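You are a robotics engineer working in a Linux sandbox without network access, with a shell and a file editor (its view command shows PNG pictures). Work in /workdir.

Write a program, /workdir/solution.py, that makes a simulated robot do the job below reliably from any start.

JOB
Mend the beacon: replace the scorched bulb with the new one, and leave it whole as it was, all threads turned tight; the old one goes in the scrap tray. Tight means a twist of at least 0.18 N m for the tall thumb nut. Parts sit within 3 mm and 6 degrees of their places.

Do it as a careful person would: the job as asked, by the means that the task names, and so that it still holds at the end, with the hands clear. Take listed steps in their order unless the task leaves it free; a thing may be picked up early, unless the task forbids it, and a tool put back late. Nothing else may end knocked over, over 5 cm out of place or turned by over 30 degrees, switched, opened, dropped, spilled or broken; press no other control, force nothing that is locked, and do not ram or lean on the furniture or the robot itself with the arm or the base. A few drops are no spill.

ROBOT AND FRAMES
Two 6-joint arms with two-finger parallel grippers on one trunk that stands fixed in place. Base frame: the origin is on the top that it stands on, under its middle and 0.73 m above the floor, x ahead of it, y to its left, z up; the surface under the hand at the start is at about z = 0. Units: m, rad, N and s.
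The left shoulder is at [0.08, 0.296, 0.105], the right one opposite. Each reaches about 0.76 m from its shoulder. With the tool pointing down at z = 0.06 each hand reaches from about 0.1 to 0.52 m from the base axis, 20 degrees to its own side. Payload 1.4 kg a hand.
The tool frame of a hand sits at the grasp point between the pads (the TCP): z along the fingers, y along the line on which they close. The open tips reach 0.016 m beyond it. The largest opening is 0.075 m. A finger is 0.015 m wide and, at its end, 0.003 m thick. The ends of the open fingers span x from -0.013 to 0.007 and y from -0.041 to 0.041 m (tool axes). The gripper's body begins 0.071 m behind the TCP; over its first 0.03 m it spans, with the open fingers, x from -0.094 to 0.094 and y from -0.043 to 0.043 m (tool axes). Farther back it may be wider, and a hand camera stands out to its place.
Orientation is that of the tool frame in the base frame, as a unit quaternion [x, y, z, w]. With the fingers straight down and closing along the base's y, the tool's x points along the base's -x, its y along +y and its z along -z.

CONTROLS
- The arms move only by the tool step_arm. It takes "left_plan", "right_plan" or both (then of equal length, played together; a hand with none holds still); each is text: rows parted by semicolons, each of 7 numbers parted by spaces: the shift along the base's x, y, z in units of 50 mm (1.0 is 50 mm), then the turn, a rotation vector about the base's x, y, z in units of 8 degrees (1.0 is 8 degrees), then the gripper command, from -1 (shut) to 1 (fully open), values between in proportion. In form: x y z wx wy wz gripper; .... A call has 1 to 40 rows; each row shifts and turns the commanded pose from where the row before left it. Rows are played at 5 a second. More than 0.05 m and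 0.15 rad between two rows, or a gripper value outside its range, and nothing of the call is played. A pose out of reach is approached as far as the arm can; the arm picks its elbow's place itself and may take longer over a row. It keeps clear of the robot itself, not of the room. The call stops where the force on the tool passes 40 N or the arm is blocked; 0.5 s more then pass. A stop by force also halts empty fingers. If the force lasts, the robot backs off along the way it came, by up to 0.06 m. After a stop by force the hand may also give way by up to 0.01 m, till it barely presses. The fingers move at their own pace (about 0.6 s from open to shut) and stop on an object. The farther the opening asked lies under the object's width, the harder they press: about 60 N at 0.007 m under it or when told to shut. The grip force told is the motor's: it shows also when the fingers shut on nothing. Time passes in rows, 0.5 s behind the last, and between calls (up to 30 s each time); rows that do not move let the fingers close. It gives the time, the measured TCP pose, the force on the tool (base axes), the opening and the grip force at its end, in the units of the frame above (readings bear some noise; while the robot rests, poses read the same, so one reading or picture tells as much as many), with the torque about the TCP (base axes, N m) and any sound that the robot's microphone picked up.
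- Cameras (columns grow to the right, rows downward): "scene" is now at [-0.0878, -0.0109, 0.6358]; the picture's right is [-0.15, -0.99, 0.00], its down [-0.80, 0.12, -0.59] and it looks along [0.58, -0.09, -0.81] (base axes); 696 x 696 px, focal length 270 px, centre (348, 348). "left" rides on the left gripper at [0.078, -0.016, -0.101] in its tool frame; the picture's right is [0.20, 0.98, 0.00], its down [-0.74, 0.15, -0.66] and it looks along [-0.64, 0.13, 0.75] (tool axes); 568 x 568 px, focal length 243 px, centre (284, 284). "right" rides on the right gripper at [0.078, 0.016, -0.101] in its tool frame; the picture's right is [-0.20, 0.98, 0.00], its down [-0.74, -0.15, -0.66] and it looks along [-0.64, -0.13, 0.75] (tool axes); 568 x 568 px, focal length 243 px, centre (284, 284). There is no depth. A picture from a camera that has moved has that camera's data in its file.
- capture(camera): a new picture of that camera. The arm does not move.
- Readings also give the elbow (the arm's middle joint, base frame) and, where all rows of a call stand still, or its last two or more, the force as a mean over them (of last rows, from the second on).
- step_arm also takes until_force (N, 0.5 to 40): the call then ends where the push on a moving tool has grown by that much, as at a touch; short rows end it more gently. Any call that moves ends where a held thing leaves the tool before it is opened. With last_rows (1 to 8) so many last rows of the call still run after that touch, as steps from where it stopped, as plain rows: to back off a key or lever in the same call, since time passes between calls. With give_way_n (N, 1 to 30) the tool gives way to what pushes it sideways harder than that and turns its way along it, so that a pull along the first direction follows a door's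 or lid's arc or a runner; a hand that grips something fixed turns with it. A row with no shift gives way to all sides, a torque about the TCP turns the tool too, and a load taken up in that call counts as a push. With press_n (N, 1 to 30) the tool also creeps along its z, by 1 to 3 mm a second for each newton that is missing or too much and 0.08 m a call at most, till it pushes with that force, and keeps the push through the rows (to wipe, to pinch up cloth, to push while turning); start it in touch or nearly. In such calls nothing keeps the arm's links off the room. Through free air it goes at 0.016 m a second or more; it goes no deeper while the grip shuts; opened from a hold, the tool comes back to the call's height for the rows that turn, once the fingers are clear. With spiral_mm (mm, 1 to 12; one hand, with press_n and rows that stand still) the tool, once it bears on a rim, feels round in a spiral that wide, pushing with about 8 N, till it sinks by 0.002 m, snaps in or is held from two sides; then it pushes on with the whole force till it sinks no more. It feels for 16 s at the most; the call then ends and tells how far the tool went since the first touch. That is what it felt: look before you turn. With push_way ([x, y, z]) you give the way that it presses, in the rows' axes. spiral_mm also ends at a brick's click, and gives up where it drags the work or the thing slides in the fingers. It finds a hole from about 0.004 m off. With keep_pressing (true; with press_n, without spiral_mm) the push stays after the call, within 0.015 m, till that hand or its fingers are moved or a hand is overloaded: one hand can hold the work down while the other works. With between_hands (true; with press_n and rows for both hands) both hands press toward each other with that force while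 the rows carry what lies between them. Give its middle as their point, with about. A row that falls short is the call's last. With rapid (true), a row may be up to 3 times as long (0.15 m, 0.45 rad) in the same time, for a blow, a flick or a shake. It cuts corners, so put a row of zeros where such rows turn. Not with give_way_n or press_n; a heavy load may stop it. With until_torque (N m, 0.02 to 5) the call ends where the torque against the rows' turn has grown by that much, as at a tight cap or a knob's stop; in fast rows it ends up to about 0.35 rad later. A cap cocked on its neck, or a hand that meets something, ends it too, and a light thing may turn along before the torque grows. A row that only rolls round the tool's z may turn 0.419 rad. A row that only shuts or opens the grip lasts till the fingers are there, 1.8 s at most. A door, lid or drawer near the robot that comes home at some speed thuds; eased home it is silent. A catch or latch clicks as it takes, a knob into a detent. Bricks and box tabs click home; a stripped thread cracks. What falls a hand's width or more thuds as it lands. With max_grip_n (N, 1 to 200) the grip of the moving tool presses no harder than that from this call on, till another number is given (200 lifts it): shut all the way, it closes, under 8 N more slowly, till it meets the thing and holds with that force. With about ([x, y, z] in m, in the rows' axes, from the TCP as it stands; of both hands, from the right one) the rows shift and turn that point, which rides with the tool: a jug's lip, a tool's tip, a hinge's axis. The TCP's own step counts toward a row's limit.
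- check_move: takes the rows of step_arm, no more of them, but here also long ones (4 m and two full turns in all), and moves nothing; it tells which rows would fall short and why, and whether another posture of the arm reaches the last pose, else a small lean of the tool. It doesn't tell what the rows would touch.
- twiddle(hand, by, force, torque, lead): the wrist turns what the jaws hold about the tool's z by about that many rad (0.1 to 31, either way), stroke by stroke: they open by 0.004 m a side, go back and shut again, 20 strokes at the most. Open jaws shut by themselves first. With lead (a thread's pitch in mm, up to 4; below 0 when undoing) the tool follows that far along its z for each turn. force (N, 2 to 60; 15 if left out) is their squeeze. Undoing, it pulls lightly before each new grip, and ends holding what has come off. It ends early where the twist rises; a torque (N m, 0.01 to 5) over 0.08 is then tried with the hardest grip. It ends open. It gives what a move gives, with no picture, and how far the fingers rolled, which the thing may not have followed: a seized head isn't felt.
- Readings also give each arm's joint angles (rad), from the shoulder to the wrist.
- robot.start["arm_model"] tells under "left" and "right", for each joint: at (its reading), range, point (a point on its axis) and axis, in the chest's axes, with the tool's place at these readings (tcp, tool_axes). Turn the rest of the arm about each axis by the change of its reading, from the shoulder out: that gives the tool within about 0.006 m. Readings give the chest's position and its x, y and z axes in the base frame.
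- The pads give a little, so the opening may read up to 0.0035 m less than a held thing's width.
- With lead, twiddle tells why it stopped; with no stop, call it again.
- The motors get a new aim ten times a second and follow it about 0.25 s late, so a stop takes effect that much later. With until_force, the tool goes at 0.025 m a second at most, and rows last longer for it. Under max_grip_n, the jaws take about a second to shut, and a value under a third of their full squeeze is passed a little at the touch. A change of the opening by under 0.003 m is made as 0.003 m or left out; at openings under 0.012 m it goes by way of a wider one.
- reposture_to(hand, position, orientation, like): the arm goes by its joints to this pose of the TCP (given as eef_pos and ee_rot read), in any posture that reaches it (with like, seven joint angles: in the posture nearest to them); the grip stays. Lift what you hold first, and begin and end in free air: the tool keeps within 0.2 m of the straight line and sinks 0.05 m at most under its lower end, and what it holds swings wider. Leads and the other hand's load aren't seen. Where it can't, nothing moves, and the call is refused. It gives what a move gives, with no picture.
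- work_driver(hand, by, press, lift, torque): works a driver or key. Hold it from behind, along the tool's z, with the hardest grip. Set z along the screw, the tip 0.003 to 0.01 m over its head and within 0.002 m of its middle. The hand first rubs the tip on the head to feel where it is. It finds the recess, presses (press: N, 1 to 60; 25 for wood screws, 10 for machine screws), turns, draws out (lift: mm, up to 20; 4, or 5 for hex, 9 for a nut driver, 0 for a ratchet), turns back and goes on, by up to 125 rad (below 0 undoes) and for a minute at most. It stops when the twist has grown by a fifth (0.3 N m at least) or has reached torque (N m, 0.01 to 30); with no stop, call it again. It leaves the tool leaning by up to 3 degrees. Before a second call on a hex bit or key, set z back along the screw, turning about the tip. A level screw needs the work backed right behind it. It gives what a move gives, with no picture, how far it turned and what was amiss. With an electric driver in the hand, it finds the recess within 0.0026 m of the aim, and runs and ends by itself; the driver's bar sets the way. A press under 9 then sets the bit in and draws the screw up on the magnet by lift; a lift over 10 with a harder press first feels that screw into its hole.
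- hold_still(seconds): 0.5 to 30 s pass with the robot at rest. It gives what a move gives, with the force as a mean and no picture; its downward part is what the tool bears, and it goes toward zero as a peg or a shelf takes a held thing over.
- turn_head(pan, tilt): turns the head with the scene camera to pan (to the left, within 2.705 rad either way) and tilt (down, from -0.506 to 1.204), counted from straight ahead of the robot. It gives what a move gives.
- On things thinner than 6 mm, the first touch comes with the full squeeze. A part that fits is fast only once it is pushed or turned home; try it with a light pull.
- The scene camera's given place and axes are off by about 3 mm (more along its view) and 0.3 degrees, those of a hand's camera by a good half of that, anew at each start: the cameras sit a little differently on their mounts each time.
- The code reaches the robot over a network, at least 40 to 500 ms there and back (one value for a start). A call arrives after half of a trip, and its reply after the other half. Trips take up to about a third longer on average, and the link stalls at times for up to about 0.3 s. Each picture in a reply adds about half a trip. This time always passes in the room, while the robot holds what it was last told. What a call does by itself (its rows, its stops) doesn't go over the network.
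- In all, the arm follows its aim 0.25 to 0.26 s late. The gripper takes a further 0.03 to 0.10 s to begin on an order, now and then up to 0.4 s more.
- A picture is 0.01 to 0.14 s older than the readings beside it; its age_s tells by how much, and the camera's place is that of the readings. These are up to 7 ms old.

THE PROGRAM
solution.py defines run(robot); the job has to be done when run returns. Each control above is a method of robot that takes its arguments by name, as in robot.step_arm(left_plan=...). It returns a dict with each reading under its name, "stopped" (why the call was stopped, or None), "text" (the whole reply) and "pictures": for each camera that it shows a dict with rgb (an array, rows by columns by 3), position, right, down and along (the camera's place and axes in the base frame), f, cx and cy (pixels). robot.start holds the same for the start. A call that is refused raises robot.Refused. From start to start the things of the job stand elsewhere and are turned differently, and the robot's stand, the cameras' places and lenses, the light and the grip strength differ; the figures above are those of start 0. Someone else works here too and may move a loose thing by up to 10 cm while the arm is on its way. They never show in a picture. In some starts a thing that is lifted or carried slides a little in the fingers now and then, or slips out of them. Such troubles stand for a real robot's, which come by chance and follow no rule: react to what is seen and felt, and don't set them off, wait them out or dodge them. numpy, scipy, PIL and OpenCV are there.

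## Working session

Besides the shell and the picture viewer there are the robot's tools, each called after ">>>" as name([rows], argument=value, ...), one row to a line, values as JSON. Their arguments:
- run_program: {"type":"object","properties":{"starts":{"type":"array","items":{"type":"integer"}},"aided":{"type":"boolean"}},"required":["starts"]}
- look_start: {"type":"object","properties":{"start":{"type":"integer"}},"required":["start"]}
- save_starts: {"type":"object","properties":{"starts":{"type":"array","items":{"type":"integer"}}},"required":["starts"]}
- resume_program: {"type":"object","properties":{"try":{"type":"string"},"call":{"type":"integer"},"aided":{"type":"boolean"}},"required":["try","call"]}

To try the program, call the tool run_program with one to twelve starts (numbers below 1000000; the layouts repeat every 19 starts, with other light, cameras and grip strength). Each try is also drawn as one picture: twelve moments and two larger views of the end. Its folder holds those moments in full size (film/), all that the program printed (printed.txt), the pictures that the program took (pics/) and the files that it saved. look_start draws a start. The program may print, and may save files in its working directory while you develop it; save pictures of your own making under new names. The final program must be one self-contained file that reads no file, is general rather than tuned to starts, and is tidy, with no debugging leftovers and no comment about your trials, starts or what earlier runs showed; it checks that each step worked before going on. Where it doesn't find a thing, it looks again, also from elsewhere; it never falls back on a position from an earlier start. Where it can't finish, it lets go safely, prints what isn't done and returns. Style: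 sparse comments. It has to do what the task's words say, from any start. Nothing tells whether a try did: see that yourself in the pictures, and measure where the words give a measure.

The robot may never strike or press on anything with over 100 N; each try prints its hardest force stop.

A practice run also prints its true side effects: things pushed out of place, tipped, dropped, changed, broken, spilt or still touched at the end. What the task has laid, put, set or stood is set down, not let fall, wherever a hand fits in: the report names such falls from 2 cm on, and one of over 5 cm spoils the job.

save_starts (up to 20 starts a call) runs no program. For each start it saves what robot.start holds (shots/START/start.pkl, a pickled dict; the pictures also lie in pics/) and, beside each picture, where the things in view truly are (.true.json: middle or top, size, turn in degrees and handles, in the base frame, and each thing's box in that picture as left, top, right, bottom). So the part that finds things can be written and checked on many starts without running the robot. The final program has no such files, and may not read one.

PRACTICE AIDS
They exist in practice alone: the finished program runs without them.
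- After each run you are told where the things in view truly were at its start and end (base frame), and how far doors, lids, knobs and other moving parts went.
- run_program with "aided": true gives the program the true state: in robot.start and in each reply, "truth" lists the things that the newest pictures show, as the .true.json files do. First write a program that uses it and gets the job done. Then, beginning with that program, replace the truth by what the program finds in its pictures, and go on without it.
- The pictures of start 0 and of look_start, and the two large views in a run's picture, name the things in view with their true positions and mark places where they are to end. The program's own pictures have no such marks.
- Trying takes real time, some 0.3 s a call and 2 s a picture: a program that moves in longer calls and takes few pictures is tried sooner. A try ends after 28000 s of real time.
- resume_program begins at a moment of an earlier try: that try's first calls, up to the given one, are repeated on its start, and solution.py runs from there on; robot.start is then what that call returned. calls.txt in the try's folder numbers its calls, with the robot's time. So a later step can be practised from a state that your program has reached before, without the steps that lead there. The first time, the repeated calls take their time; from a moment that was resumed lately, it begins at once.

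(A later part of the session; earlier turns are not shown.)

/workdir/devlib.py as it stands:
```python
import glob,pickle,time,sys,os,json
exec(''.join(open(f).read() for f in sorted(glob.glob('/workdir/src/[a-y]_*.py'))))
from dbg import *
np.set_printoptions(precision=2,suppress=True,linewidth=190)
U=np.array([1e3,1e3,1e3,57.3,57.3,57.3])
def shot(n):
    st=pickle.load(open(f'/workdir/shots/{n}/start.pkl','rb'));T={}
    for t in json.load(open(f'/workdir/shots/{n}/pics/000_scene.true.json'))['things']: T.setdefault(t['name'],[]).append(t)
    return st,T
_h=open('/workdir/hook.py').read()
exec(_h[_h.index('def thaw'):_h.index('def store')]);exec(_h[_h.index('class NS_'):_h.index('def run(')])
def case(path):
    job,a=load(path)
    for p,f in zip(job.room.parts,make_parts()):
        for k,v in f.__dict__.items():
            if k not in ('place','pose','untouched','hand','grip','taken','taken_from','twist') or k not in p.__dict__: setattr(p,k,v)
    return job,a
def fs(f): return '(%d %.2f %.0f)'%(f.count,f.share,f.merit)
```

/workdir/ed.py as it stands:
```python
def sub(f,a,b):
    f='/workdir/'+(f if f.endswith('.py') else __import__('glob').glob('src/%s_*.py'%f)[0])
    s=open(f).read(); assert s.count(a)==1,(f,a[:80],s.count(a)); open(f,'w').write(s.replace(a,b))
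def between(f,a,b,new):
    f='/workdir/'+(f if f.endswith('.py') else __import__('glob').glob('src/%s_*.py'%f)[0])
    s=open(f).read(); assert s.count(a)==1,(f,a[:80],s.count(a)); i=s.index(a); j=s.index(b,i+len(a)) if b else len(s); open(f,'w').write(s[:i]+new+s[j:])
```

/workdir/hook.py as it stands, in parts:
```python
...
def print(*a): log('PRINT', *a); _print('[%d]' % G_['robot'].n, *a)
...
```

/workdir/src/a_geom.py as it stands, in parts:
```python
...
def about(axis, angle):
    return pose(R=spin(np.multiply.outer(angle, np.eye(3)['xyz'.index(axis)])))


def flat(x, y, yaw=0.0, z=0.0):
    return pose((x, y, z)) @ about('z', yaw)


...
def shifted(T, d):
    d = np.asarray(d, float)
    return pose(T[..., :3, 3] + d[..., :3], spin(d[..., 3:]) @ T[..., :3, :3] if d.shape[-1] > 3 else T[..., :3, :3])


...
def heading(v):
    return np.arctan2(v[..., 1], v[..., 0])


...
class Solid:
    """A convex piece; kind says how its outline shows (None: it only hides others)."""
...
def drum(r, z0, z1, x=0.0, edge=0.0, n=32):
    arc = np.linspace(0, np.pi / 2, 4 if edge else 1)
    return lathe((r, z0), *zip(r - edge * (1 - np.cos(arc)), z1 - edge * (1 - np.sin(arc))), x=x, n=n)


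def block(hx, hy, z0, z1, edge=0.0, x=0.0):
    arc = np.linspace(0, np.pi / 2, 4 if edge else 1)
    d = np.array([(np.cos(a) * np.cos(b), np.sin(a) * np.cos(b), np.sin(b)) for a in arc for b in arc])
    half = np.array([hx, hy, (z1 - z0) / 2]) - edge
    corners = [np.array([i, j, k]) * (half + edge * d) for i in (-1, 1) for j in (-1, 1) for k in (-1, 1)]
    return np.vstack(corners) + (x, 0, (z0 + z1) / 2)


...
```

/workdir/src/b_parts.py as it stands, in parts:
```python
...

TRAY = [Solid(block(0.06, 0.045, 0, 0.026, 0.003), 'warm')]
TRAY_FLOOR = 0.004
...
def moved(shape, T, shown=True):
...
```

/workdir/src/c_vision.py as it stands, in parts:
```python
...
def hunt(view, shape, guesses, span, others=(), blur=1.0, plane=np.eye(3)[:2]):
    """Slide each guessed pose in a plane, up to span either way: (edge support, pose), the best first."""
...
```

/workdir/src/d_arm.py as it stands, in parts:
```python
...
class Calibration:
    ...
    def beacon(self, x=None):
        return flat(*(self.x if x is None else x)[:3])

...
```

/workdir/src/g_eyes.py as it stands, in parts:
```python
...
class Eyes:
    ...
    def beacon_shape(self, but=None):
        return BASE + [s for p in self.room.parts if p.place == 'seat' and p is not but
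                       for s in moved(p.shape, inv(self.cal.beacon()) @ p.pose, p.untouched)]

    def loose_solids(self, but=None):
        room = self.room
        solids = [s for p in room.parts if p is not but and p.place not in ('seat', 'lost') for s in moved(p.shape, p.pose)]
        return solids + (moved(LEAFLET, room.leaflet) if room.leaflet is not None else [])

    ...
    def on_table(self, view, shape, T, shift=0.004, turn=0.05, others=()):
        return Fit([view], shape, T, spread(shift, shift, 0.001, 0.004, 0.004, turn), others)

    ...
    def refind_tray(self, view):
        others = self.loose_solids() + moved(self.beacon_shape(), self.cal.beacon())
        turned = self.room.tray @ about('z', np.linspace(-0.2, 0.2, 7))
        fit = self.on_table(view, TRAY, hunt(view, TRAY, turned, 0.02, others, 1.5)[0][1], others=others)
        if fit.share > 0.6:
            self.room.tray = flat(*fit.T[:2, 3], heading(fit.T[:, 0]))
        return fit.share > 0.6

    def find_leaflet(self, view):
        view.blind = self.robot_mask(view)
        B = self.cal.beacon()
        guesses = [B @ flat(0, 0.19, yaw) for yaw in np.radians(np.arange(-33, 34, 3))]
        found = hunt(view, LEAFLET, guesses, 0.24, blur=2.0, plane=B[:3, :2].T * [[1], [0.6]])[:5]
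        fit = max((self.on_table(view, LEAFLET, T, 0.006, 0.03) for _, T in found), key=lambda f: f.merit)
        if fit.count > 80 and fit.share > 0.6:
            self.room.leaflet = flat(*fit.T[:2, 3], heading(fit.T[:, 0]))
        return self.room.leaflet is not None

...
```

```bash
cd /workdir; python - <<'E'
from devlib import *
print(shot(3)[1]['scrap tray'])
E
python - <<'E'
from ed import *
sub('b',"TRAY = [Solid(block(0.06, 0.045, 0, 0.026, 0.003), 'warm')]","TRAY = [Solid(np.vstack([drum(0.007, 0, 0.024, x, 0.002, 16) + (0, y, 0) for x in (-0.0535, 0.0535)\n                         for y in (-0.0375, 0.0375)]), 'yellow')]")
between('g',"        fit = self.on_table(view, TRAY, hunt(","    def find_leaflet",
'''        support, T = hunt(view, TRAY, turned, 0.02, others, 1.5)[0]
        fit = self.on_table(view, TRAY, T, others=others)
        found = support > 0.6 and fit.share > 0.35
        if found:
            self.room.tray = flat(*fit.T[:2, 3], heading(fit.T[:, 0]))
        return found

''')
E
cat > t_x.py <<'E'
from devlib import *
o=[]
for f in sorted(glob.glob('runs/02[23]_*/cases/*refind_tray.pkl')):
    job,(v,)=case(f);e=job.eyes;others = e.loose_solids() + moved(e.beacon_shape(), e.cal.beacon());r=[]
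    for d in (0,0.035,0.06):
        turned = shifted(e.room.tray,(d,-d*.5,0)) @ about('z', np.linspace(-0.2, 0.2, 7))
        s,T=hunt(v, TRAY, turned, 0.02, others, 1.5)[0];fit = e.on_table(v, TRAY, T, others=others);r+=[s,fit.share]
    o.append(r)
o=np.array(o);print(o.min(0),o.mean(0),o.max(0))
E
python t_x.py; python t_scene.py | cut -d'|' -f2 | tr '\n' ' '
```

```text
[{'name': 'scrap tray', 'centre': [0.382, 0.042, 0.013], 'size': [0.12, 0.09, 0.026], 'yaw': -45.0, 'tilt': 0, 'foot_top_z': [0.0, 0.026], 'box': [404, 294, 461, 335]}]
[0.4  0.4  0.23 0.15 0.06 0.03] [0.7  0.61 0.29 0.31 0.14 0.15] [0.75 0.83 0.54 0.52 0.28 0.38]
 tray [ 1.26 -0.73] -0.4   tray [ 5.27 -1.31] -0.7   tray [ 7.19 -1.97] -0.6   tray [0.86 7.79] 0.3   tray [12.06  5.89] 0.5   tray [ 0.61 -6.12] -3.1   tray [4.82 3.73] 0.3   tray [ 4.96 -6.73] -0.3   tray [ 8.86 -8.32] 0.4   tray [ 3.55 -2.26] 0.2   tray [ 3.32 -1.  ] 0.5   tray [11.63  4.82] 0.3   tray [ 4.13 -8.11] 0.2   tray [ 4.88 -2.75] -0.1   tray [ 9.13 -2.74] 0.4   tray [ 6.36 -4.39] 0.2   tray [ 0.31 -3.41] -0.4   tray [-0.2  -4.37] 0.2   tray [3.38 0.93] 0.3  
```

```bash
cd /workdir; ls; wc -l src/*.py; cat build.py
```

```text
Ms.pkl
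__pycache__
ba0.py
ba1.json
ba1.py
ba1_old.json
build.py
cal0.py
cal2.pkl
dbg.py
dev.py
devlib.py
ed.py
exp.py
fing.py
fit0.py
fr.py
hook.py
k0.py
k1.py
k2.py
k3.py
kin.py
meas.py
mont.py
pics
rect.py
runs
shots
show.py
solution.py
src
src_old
start0
state
t0.py
t1.py
t_acc.py
t_cal.py
t_gd.py
t_null.py
t_plan.py
t_scene.py
t_seat.py
t_tour.py
t_x.py
tips.py
v
wall.py
x_views.py
  192 src/a_geom.py
  134 src/b_parts.py
  200 src/c_vision.py
  163 src/d_arm.py
  142 src/e_rig.py
  141 src/f_room.py
  233 src/g_eyes.py
  149 src/h_plan.py
  530 src/i_job.py
   11 src/z_run.py
 1895 total
import glob,sys
s=''.join(open(f).read() for f in sorted(glob.glob('/workdir/src/[a-z]_*.py')))
if len(sys.argv)>1:
    o=dict(a.split('=') for a in sys.argv[2:])
    s+=open('/workdir/hook.py').read()+'\nRESUME=%r\nLAST=%r\n'%((o['try'],int(o['call'])) if 'try' in o else None,int(o['last']) if 'last' in o else None)
    if 'extra' in o: s+=open(o['extra']).read()
open('/workdir/solution.py','w').write(s);compile(s,'solution.py','exec')
```

```bash
cd /workdir; cat src/h_plan.py src/i_job.py src/z_run.py
```

```text
# ---------------------------------------------------------------- choosing hands, grips and places

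RISE = 0.045
TOP_TILTS = np.array([0, 0.12, -0.12, 0.25, -0.25, 0.4])
SIDE_TILTS = np.radians([54, 58, 62, 68, 78, 90, 102, 115, 130, 146, 152, 165, 180, -165, -115, -102, -90, -78, -65])
STANDING_TILT = np.radians(58)


class Planner:
    """Goals: 'seat', 'tray', and on the table 'stand', 'lie' (ready to be stood up) and 'between' (for both hands)."""

    def __init__(self, room):
        self.room, self.cal, self.chain = room, room.cal, room.rig.chain

    @staticmethod
    def opening(part, grip):
        return min(FULL, part.pinched(grip)[1] + 0.014)

    @staticmethod
    def rise(part, at_seat):
        return max(part.clear + 0.012, 0.026) if at_seat else RISE

    def reach_cost(self, hand, part, tools, opening, rise):
        stages = [raised(tools, dz) for dz in (0, rise / 3, rise)]
        return self.room.cost(hand, stages, hand_dots(hand, opening), self.room.lumps(hand, part))

    def grips(self, part):
        """Tool poses in the part's frame that come from above, with their kinds and costs."""
        down = heading(-part.pose[2, :3])
        if part.upright():
            kind, yaw = grid(np.arange(len(TOP_TILTS)), np.arange(36) * np.pi / 18)
            grips, cost = part.held_at(yaw, part.tilt + TOP_TILTS[kind]), 1.2 * np.abs(TOP_TILTS[kind])
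            cost = cost + 0.02 * np.abs(wrap(yaw - part.taken_from))
        else:
            kind, yaw = grid(np.arange(len(SIDE_TILTS)), down + np.arange(24) * np.pi / 12)
            grips, cost = part.held_at(yaw, SIDE_TILTS[kind]), np.zeros(len(kind))
            if part.width < 0.03 and part.turned:
                tilt, side, skew, aside = grid(np.arange(-0.7, 0.71, 0.14), (-1, 1), (0, -0.17, 0.17), (0.002, 0.006))
                grips = np.vstack([grips, part.held_by_ends(down, tilt, side, skew, aside)])
                kind, cost = np.r_[kind, -np.ones(len(tilt), int)], np.r_[cost, 1.5 + 2 * np.abs(skew) + 80 * aside]
        tools = part.pose @ grips
        ok = (tools[:, 2, 2] < -0.65) & (np.abs(tools[:, 2, 1]) < 0.3)
        cost = cost + 2 * np.abs(tools[:, 2, 1])
        return grips[ok], (kind if part.turned else np.arange(len(kind)))[ok], cost[ok]

    def taking(self, part, goal):
        """The best (hand, grip) with which the part can be both taken and brought to the goal, or None."""
        grips, kinds, costs = self.grips(part)
        options, known, best = [], {}, (np.inf, None)
        for hand in HANDS:
            cost = costs.copy()
            for opening in {self.opening(part, g) for g in grips}:
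                k = np.array([self.opening(part, g) == opening for g in grips])
                cost[k] += self.reach_cost(hand, part, part.pose @ grips[k], opening,
                                           self.rise(part, part.place in ('seat', 'perch')))
            options += [(cost[i], hand, i) for i in np.flatnonzero(np.isfinite(cost))]
        for cost, hand, i in sorted(options):
            if cost > best[0] or (best[1] and len(known) > 7):
                break
            if (hand, kinds[i]) not in known:
                known[hand, kinds[i]] = self.placing(hand, part, part.squeezed(grips[i]), goal)[0]
            if cost + known[hand, kinds[i]] < best[0]:
                best = cost + known[hand, kinds[i]], (hand, grips[i])
        return best[1]

    def placing(self, hand, part, grip, goal):
        """The best (cost, pose of the part) at the goal for this grip."""
        opening = self.opening(part, grip)
        if goal == 'seat':
            yaws = np.arange(0, 2 * np.pi, np.pi / 18 if part.turned else np.pi)
            poses = self.room.seat(part) @ about('z', yaws)
            cost = self.reach_cost(hand, part, poses @ grip, opening, self.rise(part, True)) + 0.05 * np.abs(wrap(yaws))
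            if part.threaded:
                cost += self.reach_cost(hand, part, poses @ about('z', -0.8) @ grip, opening, 0.006)
            return cost.min(), poses[cost.argmin()]
        tilts = np.radians(np.arange(-36, 61, 4))
        wanted = {'lie': [np.pi / 2], 'tray': part.leans[:2], 'rest': part.leans}.get(goal, [0])
        off = np.abs(lean(facing(0, tilts) @ inv(grip))[:, None] - wanted).min(1)
        tilt_cost = 5 * off + 0.3 * np.abs(tilts)
        few = [i for i in np.argsort(tilt_cost) if off[i] < (0.4 if goal == 'lie' else 0.23)][:4]
        spots, spot_cost = self.spots(hand, part, goal)
        others = self.room.lumps(hand, part)
        bulk = np.vstack([b.dots() for b in part.bulk])
        best = np.inf, None
        for first in range(0, len(spots) if few else 0, 10):
            s, t, turn = grid(np.arange(first, min(first + 10, len(spots))), few, np.linspace(-1.8, 1.8, 9))
            R = facing(heading(spots[s] - self.chain[hand].foot) + turn, tilts[t]) @ inv(grip)
            poses = part.laid(pose(R=R[:, :3, :3]), spots[s], TRAY_FLOOR if goal == 'tray' else 0.0)
            cost = spot_cost[s] + tilt_cost[t] + 0.05 * np.abs(turn)
            cost += self.reach_cost(hand, part, poses @ grip, opening, RISE)
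            k = np.flatnonzero(np.isfinite(cost))
            if goal != 'tray' and len(k):
                room_left = np.min([b.distance(carry(poses[k], bulk)).min(1) for b in others], 0)
                cost[k] += np.where(room_left > 0.018, 2 * np.maximum(1 - room_left / 0.05, 0) ** 2, np.inf)
            if goal == 'lie' and len(k):
                tools = poses[k] @ part.held_at(heading(-poses[k, 2, :3]), STANDING_TILT)
                cost[k] += np.min([self.reach_cost(h, part, tools, part.width + 0.014, RISE) for h in HANDS], 0)
            if cost.min() < best[0]:
                best = cost.min(), poses[cost.argmin()]
            if best[1] is not None and (best[0] < 1.5 or first >= 20):
                break
        return best

    def spots(self, hand, part, goal):
        """Free places for a part, the handiest first, with their costs."""
        room = self.room
        if goal == 'tray':
            xy = np.transpose(grid((0, -0.02, 0.02), (0, -0.008, 0.008), 0))
            return carry(room.tray, xy)[:, :2], 15 * norm(xy, axis=1)
        P = np.transpose(grid(np.arange(0.1, 0.5, 0.02), np.arange(-0.44, 0.45, 0.02), 0.005))
        free = np.min([b.distance(P) for b in room.lumps(hand, part)], 0) - min(part.radius, 0.04)
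        out = np.array([norm(P[:, :2] - self.chain[h].foot, axis=1) for h in (HANDS if goal == 'between' else [hand])])
        ideal = 0.29 if part.upright() else 0.33
        cost = (3 * np.maximum(1 - free / 0.06, 0) ** 2 + 1.5 * norm(P[:, :2] - self.cal.beacon()[:2, 3], axis=1)
                + 40 * ((out - ideal) ** 2).max(0))
        k = np.flatnonzero((free > 0.02) & (out.min(0) > 0.17) & (out.max(0) < 0.43))
        chosen = []
        for i in k[np.argsort(cost[k])]:
            if all(norm(P[i] - P[j]) > 0.025 for j in chosen) and len(chosen) < 60:
                chosen.append(i)
        return P[chosen, :2], cost[chosen]

    def sweep(self, nut):
        """The hand, tilt and widest range of headings for turning a nut."""
        best = 0, None
        for hand, tilt in [(h, t) for t in (0, 0.12, 0.25) for h in HANDS]:
            yaws = heading(nut.pose[:2, 3] - self.chain[hand].foot) + np.arange(-2.1, 2.1, 0.04)
            tools = pose(self.room.seat(nut)[:3, 3]) @ nut.held_at(yaws, tilt)
            cost = self.room.cost(hand, [tools, raised(tools, 0.012), raised(tools, 0.03)],
                                  hand_dots(hand, nut.width + 0.012), self.room.lumps(hand, nut), least=0.006, wanted=0.012)
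            for run in np.split(np.arange(len(yaws)), np.flatnonzero(np.isinf(cost))):
                run = run[np.isfinite(cost[run])]
                while len(run) > 66:
                    run = run[1:] if cost[run[0]] > cost[run[-1]] else run[:-1]
                worth = len(run) / (1 + cost[run].mean() + 6 * tilt) if len(run) > 10 else 0
                if worth > best[0]:
                    best = worth, (hand, tilt, yaws[run[0]], yaws[run[-1]])
        return best[1]

    def vantage(self, hand, point, away, turn, tilt, clear=0.02):
        """(cost, tool pose) for a look at a point, as near as may be to the given distance, turn and tilt."""
        d, a, t = grid((0, 0.03, -0.025, 0.06, 0.1), np.arange(-1.8, 1.81, 0.3), (0, 0.15, 0.3, 0.5, 0.7))
        R = facing(heading(point[:2] - self.chain[hand].foot) + a, t)
        tools = shifted(R, point - (away + d)[:, None] * R[:, :3, 2])
        cost = self.room.cost(hand, [tools], hand_dots(hand, FULL), self.room.lumps(hand), clear, 1.3 * clear)
        cost += 15 * np.abs(d) + np.abs(a - turn) + 1.5 * np.abs(t - tilt)
        return cost.min(), tools[cost.argmin()]


# ---------------------------------------------------------------- the job

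PECKS = [(0, 0)] + [(r * np.cos(a), r * np.sin(a)) for r, start in ((0.0013, 0), (0.0024, 0.6))
                    for a in start + np.arange(5) * 0.8 * np.pi]
TURN = 2 * np.pi
TIGHT = 0.38


class Job:
    def __init__(self, robot):
        self.rig = Rig(robot)
        self.room = Room(self.rig)
        self.eyes, self.plan, self.cal = Eyes(self.room), Planner(self.room), self.rig.cal
        *self.nuts, self.guard, self.lens, self.diffuser, self.old, self.new = self.room.parts
        self.new.place = 'lost'
        self.active, self.calibrated, self.views = None, set(), []

    # ---- moving about

    def held(self):
        return next((p for p in self.room.parts if p.place == 'hand'), None)

    def travel(self, hand, T=None, clear=0.022):
        """Go to a tool pose, or home, while the other arm waits at home."""
        rig, part = self.rig, self.held()
        if self.active not in (None, hand):
            self.travel(self.active)
        self.active, rig.lead[hand] = hand, np.zeros(6)
        if T is None or norm(gap(rig.tool(hand), T) * (1, 1, 1, 0.1, 0.1, 0.1)) > 0.06:
            rig.nudge[hand] = np.zeros(6)
        goal = self.room.home[hand] if T is None else self.cal.joints(hand, shifted(T, -rig.nudge[hand]))
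        if rig.chain[hand].margin(goal) < 0:
            raise Setback('the %s hand cannot reach that far' % hand)
        dots = hand_dots(hand, rig.width(hand), [b.at(inv(part.grip)) for b in part.bulk] if part else ())
        for _ in range(2):
            way = self.room.route(hand, rig.q(hand), goal, dots, self.room.lumps(hand), clear)
            rows = rig.rows(hand, way)
            rig.play(hand, rows + rows[-1:])
            miss = gap(rig.reading(hand), rig.chain[hand].forward(goal)[0])
            if norm(miss[:3]) < 0.009 and norm(miss[3:]) < 0.04:
                break
            rig.anchor(hand)
        else:
            if norm(miss[:3]) > 0.02 or norm(miss[3:]) > 0.09:
                self.room.shunned += [(hand, T)] if T is not None else []
                raise Setback('the %s hand fell short' % hand)
        if T is None:
            self.active = None

    def stow(self):
        if self.active:
            self.travel(self.active)

    def permit(self, hand, *poses):
        """Make sure that the robot will go to these tool poses."""
        if not self.rig.allowed(hand, [self.rig.joints(hand, T) for T in poses]):
            self.room.shunned += [(hand, T) for T in poses]
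            raise Setback('the %s arm would come too near the robot' % hand)

    def back_off(self):
        """After a setback: keep hold of what is still held, else open, and rise."""
        rig, hand, part = self.rig, self.active, self.held()
        if hand is None:
            return
        if part and not self.holds(part):
            part.place, part.pose = 'lost', rig.tool(hand) @ inv(part.grip)
        if not self.held():
            rig.relax(hand)
            rig.jaws(hand, min(FULL, max(rig.opening[hand], rig.width(hand) + 0.01)))
        T = rig.tool(hand)
        high = [dz for dz in (0.065, 0.05, 0.035, 0.02, 0.01) if T[2, 3] + dz < 0.15
                and rig.chain[hand].margin(self.cal.joints(hand, raised(T, dz))) > 0.02]
        if high:
            rig.glide(hand, raised(T, high[0]), 0.008)
        rig.anchor(hand)

    def persist(self, step, what, tries=10):
        """Repeat a step until it says that it is done."""
        for _ in range(tries):
            try:
                if step():
                    return
            except (Setback, self.rig.robot.Refused) as setback:
                print('%s: %s' % (what, setback))
                try:
                    self.back_off()
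                except (Setback, self.rig.robot.Refused):
                    self.rig.anchor(self.active)
        raise Trouble('could not ' + what)

    # ---- looking

    def survey(self):
        rig, eyes, room = self.rig, self.eyes, self.room
        for hand in HANDS:
            rig.anchor(hand)
            rig.play(hand, rig.rows(hand, [room.home[hand]]))
        wanted = [eyes.find_beacon, eyes.find_tray, eyes.find_leaflet]
        for pan, tilt in [(None, None), (0, 1.0), (0.5, 1.0), (-0.5, 1.0), (0, 0.7)]:
            if pan is not None:
                rig.call('turn_head', pan=pan, tilt=tilt)
            view = rig.look('scene')
            while wanted and wanted[0](view):
                wanted.pop(0)
            if not wanted:
                room.fence()
                self.views = [view]
                return
        raise Trouble('could not find the beacon, the tray and the leaflet')

    def calibrate(self, hand):
        """Learn an arm's errors from some looks at the beacon."""
        rig, good = self.rig, 0
        centre = carry(self.cal.beacon(), 0.04 * UP)
        if hand in self.calibrated:
            return
        rig.jaws(hand, FULL)
        for away, turn, tilt in [(0.17, 0, 0.5), (0.13, -0.9, 0.15), (0.12, 0.9, 0.15), (0.11, 0, 0.7),
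                                 (0.14, 0.5, 0.3), (0.14, -0.5, 0.3), (0.2, 0, 0.7)]:
            clear = 0.02 if good > 1 else 0.032
            cost, T = self.plan.vantage(hand, centre, away, turn, tilt, clear)
            if np.isinf(cost):
                continue
            self.travel(hand, T, clear + 0.005)
            view = self.eyes.look(hand, learn_mount=good < 2)
            good += view.placed
            self.views.append(view)
            if good > 3:
                self.calibrated.add(hand)
                return
        raise Setback('the %s camera does not make out the beacon' % hand)

    def peer(self, point, turn=0.0, away=0.085):
        """A close picture of a point, from the hand that is best placed."""
        options = {h: self.plan.vantage(h, point, away, turn, 0.15) for h in HANDS}
        hand = min(HANDS, key=lambda h: options[h][0] - 0.5 * (h == self.active) - 0.3 * (h in self.calibrated))
        if np.isinf(options[hand][0]):
            return None
        self.calibrate(hand)
        self.travel(hand, options[hand][1])
        return self.eyes.look(hand)

    def confirm(self, part, T):
        """Look closely at where a lost part seems to be, from two sides."""
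< truncated lines 294-369 >
...on the %s reads %.4f m' % (part.name, width))
        part.hold(hand, inv(part.pose) @ rig.tool(hand))
        part.taken_from = heading(grip[:3, 2] - grip[:3, 0])

    def lift(self, hand, part):
        rig, T = self.rig, self.rig.tool(hand)
        was, part.place, part.untouched = part.place, 'hand', False
        top = raised(T, self.plan.rise(part, was in ('seat', 'perch')))
        if was not in ('seat', 'perch'):
            return rig.glide(hand, top, 0.01)
        rig.creep(hand, top, pace=0.004)
        for pull in (8, 16):
            if rig.tool(hand)[2, 3] < top[2, 3] - 0.008:
                rig.creep(hand, top, -pull)
        if rig.tool(hand)[2, 3] < top[2, 3] - 0.008:
            part.place = 'seat'
            raise Setback('the %s does not come off' % part.name)

    def take(self, part, goals):
        """Pick a part up for the first of the goals that can be reached; returns that goal."""
        for goal in goals:
            choice = self.plan.taking(part, goal)
            if choice:
                hand, grip = choice
                self.approach(hand, part, grip, self.plan.opening(part, grip),
                              self.plan.rise(part, part.place in ('seat', 'perch')))
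                self.grasp(hand, part, grip)
                self.lift(hand, part)
                return goal
        part.place = part.place if part.place == 'seat' else 'lost'
        raise Setback('no hand can take the %s' % part.name)

    def holds(self, part):
        return abs(self.rig.width(part.hand) + 0.001 - part.pinched(part.grip)[1]) < 0.008

    def feel(self, part):
        """Check by width and by sight how a part sits in the hand; returns whether it has slid."""
        if not self.holds(part):
            raise Setback('the %s has slipped out' % part.name)
        return self.eyes.in_hand(part, self.eyes.look(part.hand))

    def tray_stays(self, hand):
        """Look for the tray under the hand, else from the head; returns whether it is where it was."""
        before = self.room.tray
        if not self.eyes.refind_tray(self.eyes.latest):
            self.travel(hand)
            self.active = hand
            self.eyes.find_tray(self.eyes.look('scene'))
            return False
        return norm(gap(before, self.room.tray)[:3]) < 0.012

    def bear(self, part, goal):
        """Carry a part to above its goal, minding that it may slide; returns the goal pose."""
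        for _ in range(4):
            cost, G = self.plan.placing(part.hand, part, part.grip, goal)
            if np.isinf(cost):
                break
            self.travel(part.hand, raised(G @ part.grip, self.plan.rise(part, goal == 'seat')))
            if not self.feel(part) and (goal != 'tray' or self.tray_stays(part.hand)):
                self.permit(part.hand, G @ part.grip)
                return G
        raise Setback('no good way to put down the %s' % part.name)

    def release(self, part, place, T, rise):
        rig, hand = self.rig, part.hand
        if not self.holds(part):
            raise Setback('the %s has slipped out' % part.name)
        rig.relax(hand)
        part.place, part.pose = place, T
        rig.jaws(hand, self.plan.opening(part, part.grip))
        rig.glide(hand, raised(rig.tool(hand), rise), 0.01)
        return self.eyes.look(hand, part)

    def set_down(self, part, goal):
        rig, hand = self.rig, part.hand
        G = self.bear(part, goal)
        floor = TRAY_FLOOR if goal == 'tray' else 0.0
        G = part.laid(pose(R=G[:3, :3]), part.centre(G)[:2], floor)
        rig.glide(hand, raised(G @ part.grip, 0.012), 0.012)
        if rig.creep(hand, G @ part.grip, 2.5) > 0.008:
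            raise Setback('something is under the %s' % part.name)
        view = self.release(part, 'table', part.settled(rig.tool(hand) @ inv(part.grip), floor), RISE)
        if not self.eyes.refind(part, view):
            part.place, self.views = 'lost', [view]
            raise Setback('the %s did not stay where it was put' % part.name)
        self.eyes.classify(part)

    def fit_on(self, part):
        """Lower a part onto its seat, trying round about while it meets the rim."""
        rig, hand = self.rig, part.hand
        G = inv(self.cal.beacon()) @ self.bear(part, 'seat')
        stop = THREAD if part.threaded else 0.0

        def tool(height, aside=(0, 0)):
            return shifted(self.cal.beacon() @ G, (*aside, height)) @ part.grip

        def line_up(height, within):
            for _ in range(3):
                rig.settle(hand, tool(height), within, 2)
                self.feel(part)
                if norm(gap(rig.tool(hand), tool(height))[:2]) < 1.3 * within:
                    break

        def goes_in(aside):
            if part.mouth - stop > 0.007:
                rig.creep(hand, tool(part.mouth - 0.006, aside), 2, 0.002)
                if rig.tool(hand)[2, 3] > tool(part.mouth - 0.003)[2, 3]:
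                    return False
            rig.creep(hand, tool(stop, aside), 2.5, 0.002)
            return rig.tool(hand)[2, 3] < tool(stop + 0.0024)[2, 3]

        if part.clear > part.mouth + 0.005:
            rig.settle(hand, tool(part.clear + 0.005), 0.001, 2)
            rig.creep(hand, tool(part.mouth + 0.004), pace=0.005)
        for k, aside in enumerate(PECKS):
            if k % 3 == 0:
                line_up(part.mouth + 0.004, 0.0008 if part.threaded else 0.0005)
            if goes_in(aside):
                break
            rig.creep(hand, tool(part.mouth + 0.004, PECKS[(k + 1) % len(PECKS)]))
        else:
            rig.creep(hand, tool(part.clear + 0.012), pace=0.005)
            raise Setback('the %s does not go onto its seat' % part.name)
        if part is self.new:
            self.push_home(part)
        if part.threaded:
            self.start_thread(part)
        view = self.release(part, 'seat', raised(self.cal.beacon() @ G, stop), min(RISE, self.plan.rise(part, True)))
        self.check_seat(part, view, stop)

    def check_seat(self, part, view, height=0.0):
        off = self.eyes.seated(part, view, height)
        if off is None and part.threaded:
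            part.place, self.views = 'lost', [view]
            raise Setback('the nut is not on its stud')
        if off is not None and not part.threaded and (off[2, 3] > 0.003 or lean(off) > 0.05):
            part.place, part.pose = 'perch', part.pose @ off
            raise Setback('the %s does not sit flat' % part.name)
        return off

    def push_home(self, bulb):
        rig, hand = self.rig, bulb.hand
        q, rig.heard = rig.q(hand), ''
        for force in (10, 14, 17, 20, 23, 26, 29, 32):
            rows = rig.rows(hand, [rig.pushing(hand, q, force)], 0.004)
            if rig.play(hand, rows + rows[-1:], may_stop=True) or 'snap' in rig.heard:
                break
        rig.play(hand, rig.rows(hand, [q], 0.005))
        if 'snap' not in rig.heard:
            raise Setback('the bulb did not snap in')

    def bring(self, part, goal):
        """Get a part to stand on the 'table', or into the 'tray', or onto its 'seat'."""
        def step():
            if part.place == 'lost':
                self.search(part)
            if part.place == goal and (goal != 'table' or part.upright() or part is not self.new):
                return True
            if part.place == 'hand':
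                can_stand = np.isfinite(self.plan.placing(part.hand, part, part.grip, 'stand')[0])
                return self.set_down(part, 'stand' if can_stand else 'rest')
            if part.threaded and part.place == 'seat':
                self.unscrew(part)
                return self.set_down(part, 'stand')
            if goal == 'tray':
                goals = ['tray', 'between', 'lie']
            elif part.upright():
                goals = ['seat', 'between'] if goal == 'seat' else ['stand']
            else:
                goals = ['stand', 'lie']
            reached = self.take(part, goals)
            return self.fit_on(part) if reached == 'seat' else self.set_down(part, reached)

        self.persist(step, 'bring the %s to the %s' % (part.name, goal), 14)

    # ---- the nuts

    def round_nut(self, nut, tilt, yaws, height):
        return raised(pose(self.room.seat(nut)[:3, 3]) @ nut.held_at(yaws, tilt), height)

    def height(self, nut):
        return nut.pose[2, 3] - nut.seat[2, 3]

    def wind(self, nut, angle):
        nut.pose = raised(self.room.seat(nut), np.clip(self.height(nut) + angle / TURN * PITCH, 0, THREAD))
        nut.untouched = False

    def reach_nut(self, nut, undo):
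        choice = self.plan.sweep(nut)
        if not choice:
            raise Setback('no hand has room to turn the nut')
        hand, tilt, low, high = choice
        start, end = (low, high) if undo else (high, low)
        self.approach(hand, nut, inv(nut.pose) @ self.round_nut(nut, tilt, start, self.height(nut)), nut.width + 0.012, 0.03)
        self.permit(hand, *self.round_nut(nut, tilt, np.linspace(start, end, 6), self.height(nut)))
        return hand, tilt, start, end

    def arc(self, hand, nut, tilt, a, b, opening, start=None, swing=0.28):
        yaws = np.linspace(a, b, 2 + int(abs(b - a) / swing / 0.95))[1:]
        qs = self.rig.joints(hand, self.round_nut(nut, tilt, yaws, self.height(nut)))
        rows = self.rig.rows(hand, qs, swing=swing, start=start, opening=opening)
        return rows + rows[-1:]

    def strokes(self, nut, sweep, angle, bite):
        """Turn a nut by about that angle in whole strokes; begins open at the sweep's start, ends shut at its end."""
        rig, (hand, tilt, start, end) = self.rig, sweep
        wide, shut, rows = nut.width + 0.012, nut.width - bite, [(rig.aim[hand], nut.width + 0.012)]
        for k in range(max(1, int(round(angle / abs(end - start))))):
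            if k:
                rows += [(rows[-1][0], wide)] + self.arc(hand, nut, tilt, end, start, wide, rows[-1][0])
            self.wind(nut, end - start)
            rows += [(rows[-1][0], shut)] + self.arc(hand, nut, tilt, start, end, shut, rows[-1][0])
        rig.play(hand, rows[1:], rapid=True, max_grip_n=200)
        if abs(rig.width(hand) - nut.width) > 0.004:
            raise Setback('the fingers lost the nut')

    def return_stroke(self, nut, sweep):
        rig, (hand, tilt, start, end) = self.rig, sweep
        wide = nut.width + 0.012
        rig.play(hand, [(rig.aim[hand], wide)] + self.arc(hand, nut, tilt, end, start, wide), rapid=True)

    def unscrew(self, nut):
        """Undo a nut until a light pull brings it off; ends with it in the hand."""
        rig, sweep = self.rig, self.reach_nut(nut, True)
        hand = sweep[0]
        for angle in [(THREAD - self.height(nut)) / PITCH * TURN + 1.5] + [2.5] * 12:
            self.strokes(nut, sweep, angle, 0.005)
            aim, T = rig.aim[hand], rig.tool(hand)
            rig.glide(hand, raised(T, 0.01), 0.004)
            if rig.tool(hand)[2, 3] > T[2, 3] + 0.004:
                nut.pose = raised(self.room.seat(nut), THREAD)
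                nut.hold(hand, inv(nut.pose) @ T)
                nut.place = 'hand'
                rig.jaws(hand, 0.0, nut.force)
                return rig.glide(hand, raised(T, 0.026), 0.008)
            rig.play(hand, [(aim, rig.opening[hand])] * 2)
            self.return_stroke(nut, sweep)
        raise Setback('the nut does not come off')

    def start_thread(self, nut):
        rig, hand = self.rig, nut.hand
        axis = pose(self.room.seat(nut)[:3, 3])
        qs = rig.joints(hand, axis @ about('z', np.linspace(0, -0.8, 8)[1:]) @ inv(axis) @ rig.tool(hand))
        rig.play(hand, rig.rows(hand, [rig.pushing(hand, q, 2) for q in qs]))

    def tighten(self, nut):
        """Run a nut down with a light grip, then turn it firmly until the twist is there."""
        rig, sweep = self.rig, self.reach_nut(nut, False)
        hand, tilt, start, end = sweep
        free = self.height(nut) / PITCH * TURN - 2 * (start - end)
        if free > 0:
            self.strokes(nut, sweep, free, 0.003)
            self.return_stroke(nut, sweep)
        for _ in range(int(4 * TURN / (start - end))):
            rig.jaws(hand, nut.width - 0.007)
            yaw = start
            while yaw > end + 0.05 and abs(rig.twist(hand)) < TIGHT:
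                to = end if abs(rig.twist(hand)) < 0.17 and yaw == start else max(end, yaw - 0.12)
                if rig.play(hand, self.arc(hand, nut, tilt, yaw, to, rig.opening[hand], swing=0.13), True,
                            **({'until_torque': 0.2} if yaw - to > 0.13 else {})):
                    to = min(start - 0.01, start + wrap(heading(np.cross(rig.tool(hand)[:3, 1], UP)) - start))
                self.wind(nut, to - yaw)
                yaw = to
            nut.twist = abs(rig.twist(hand))
            rig.relax(hand)
            if nut.twist >= TIGHT:
                break
            self.return_stroke(nut, (hand, tilt, start, yaw))
        rig.jaws(hand, nut.width + 0.012)
        rig.glide(hand, raised(rig.tool(hand), 0.03), 0.01)
        return self.check_seat(nut, self.eyes.look(hand, nut))[2, 3] < 0.003 and nut.twist >= TIGHT

    def fasten(self, nut):
        def step():
            self.bring(nut, 'seat')
            if self.tighten(nut):
                nut.pose = self.room.seat(nut)
                return True
            print('the nut is not down tight; taking it off to start again')
            self.bring(nut, 'table')

        self.persist(step, 'tighten the nut', 4)

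    # ---- the whole

    def steps(self):
        covers = [self.guard, self.lens, self.diffuser]
        yield 'find the things', self.survey
        yield 'stand the new bulb up', lambda: self.bring(self.new, 'table')
        for part in self.nuts + covers:
            yield 'take off the ' + part.name, lambda part=part: self.bring(part, 'table')
        yield 'put the scorched bulb in the tray', lambda: self.bring(self.old, 'tray')
        for part in [self.new] + covers[::-1]:
            yield 'fit the ' + part.name, lambda part=part: self.bring(part, 'seat')
        for nut in self.nuts[::-1]:
            yield 'fit and tighten a thumb nut', lambda nut=nut: self.fasten(nut)
        yield 'withdraw the hands', lambda: self.persist(lambda: not self.stow(), 'withdraw the hands', 3)

    def give_up(self):
        def step():
            if self.held():
                self.set_down(self.held(), 'rest')
            self.stow()
            return True

        try:
            self.persist(step, 'let go', 3)
        except Trouble as trouble:
            print(trouble)


def run(robot):
    job = Job(robot)
    steps = list(job.steps())
    for i, (name, step) in enumerate(steps):
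        try:
            step()
        except (Trouble, Setback, robot.Refused) as trouble:
            job.give_up()
            print('Stopped: %s. Not done: %s.' % (trouble, ', '.join(name for name, _ in steps[i:])))
            return
    print('The beacon is mended.')
```

```bash
cd /workdir; sed -n 140,225p src/i_job.py
```

```text
        self.travel(hand, options[hand][1])
        return self.eyes.look(hand)

    def confirm(self, part, T):
        """Look closely at where a lost part seems to be, from two sides."""
        eyes, p = self.eyes, part.centre(T)
        for turn, span in ((0.5, 0.022), (-0.6, 0.008)):
            view = self.peer(p, turn)
            if view is None:
                return False
            fit = eyes.recognise(part, view, [T] + list(part.rests(p[:2], floor=eyes.floor(p))), span)
            if fit.share < SEEN or fit.merit < 8:
                return False
            T, p = fit.T, part.centre(fit.T)
        part.pose = T
        eyes.classify(part)
        return True

    def clues(self, part):
        """Poses that a lost part may have: from the pictures at hand, from the head, then from the hands."""
        eyes, B = self.eyes, self.cal.beacon()
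        last = carry(B, (0, -0.08, 0)) if part.pose is None else part.centre() * (1, 1, 0)
        views, self.views = self.views, []
        for view in views:
            yield from eyes.sightings(part, view)
        self.stow()
        yield from eyes.sightings(part, eyes.look('scene'))
        places = [carry(B, (x, y, 0)) for x, y in ((0, -0.1), (0.16, 0), (-0.16, 0), (0, 0.1), (0.1, -0.2), (-0.1, -0.2))]
        places += [] if part.untouched else [carry(B, 0.028 * UP), carry(self.room.tray, TRAY_FLOOR * UP)]
        for point in [last] + sorted(places, key=lambda p: norm(p - last)):
            view = self.peer(point, away=0.12 if point[2] else 0.17)
            if view is not None:
                yield from eyes.on_furniture(part, view, point) if point[2] else eyes.sightings(part, view)

    def search(self, part):
        tried = []
        for T in self.clues(part):
            if all(norm(part.centre(T) - p) > 0.015 for p in tried):
                if self.confirm(part, T):
                    return
                tried.append(part.centre(T))
        raise Setback('the %s is not to be seen' % part.name)

    # ---- taking and putting down

    def approach(self, hand, part, grip, opening, rise):
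        """Bring the open fingers round a part."""
        rig = self.rig
        self.calibrate(hand)
        for _ in range(3):
            self.travel(hand, raised(part.pose @ grip, rise))
            rig.jaws(hand, opening)
            view, before = self.eyes.look(hand, part), part.pose
            if part.place == 'seat':
                if part.threaded and not part.untouched:
                    self.check_seat(part, view, self.height(part))
                break
            if not self.eyes.refind(part, view):
                part.place, self.views = 'lost', [view]
                raise Setback('the %s is no longer there' % part.name)
            self.eyes.classify(part)
            change = inv(before) @ part.pose
            if part.turned:
                part.pose = part.pose @ about('z', -heading(change[:, 0]))
            if lean(change) > 0.2 or np.isinf(self.plan.reach_cost(hand, part, (part.pose @ grip)[None], opening, rise)[0]):
                raise Setback('the %s has moved' % part.name)
            if norm(part.centre() - part.centre(before)) < 0.008:
                break
        T = part.pose @ grip
        self.permit(hand, T)
        rig.creep(hand, raised(T, rise))
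        rig.creep(hand, T, pace=0.005)
        if rig.tool(hand)[2, 3] > T[2, 3] + 0.005:
            raise Setback('the fingers met something at the %s' % part.name)

    def grasp(self, hand, part, grip):
        rig = self.rig
        width = rig.jaws(hand, 0.0, part.force)
        if not -0.005 < width - part.pinched(grip)[1] < 0.003:
            part.place = 'seat' if part.place == 'seat' else 'lost'
            raise Setback('the grip on the %s reads %.4f m' % (part.name, width))
        part.hold(hand, inv(part.pose) @ rig.tool(hand))
        part.taken_from = heading(grip[:3, 2] - grip[:3, 0])

    def lift(self, hand, part):
        rig, T = self.rig, self.rig.tool(hand)
```

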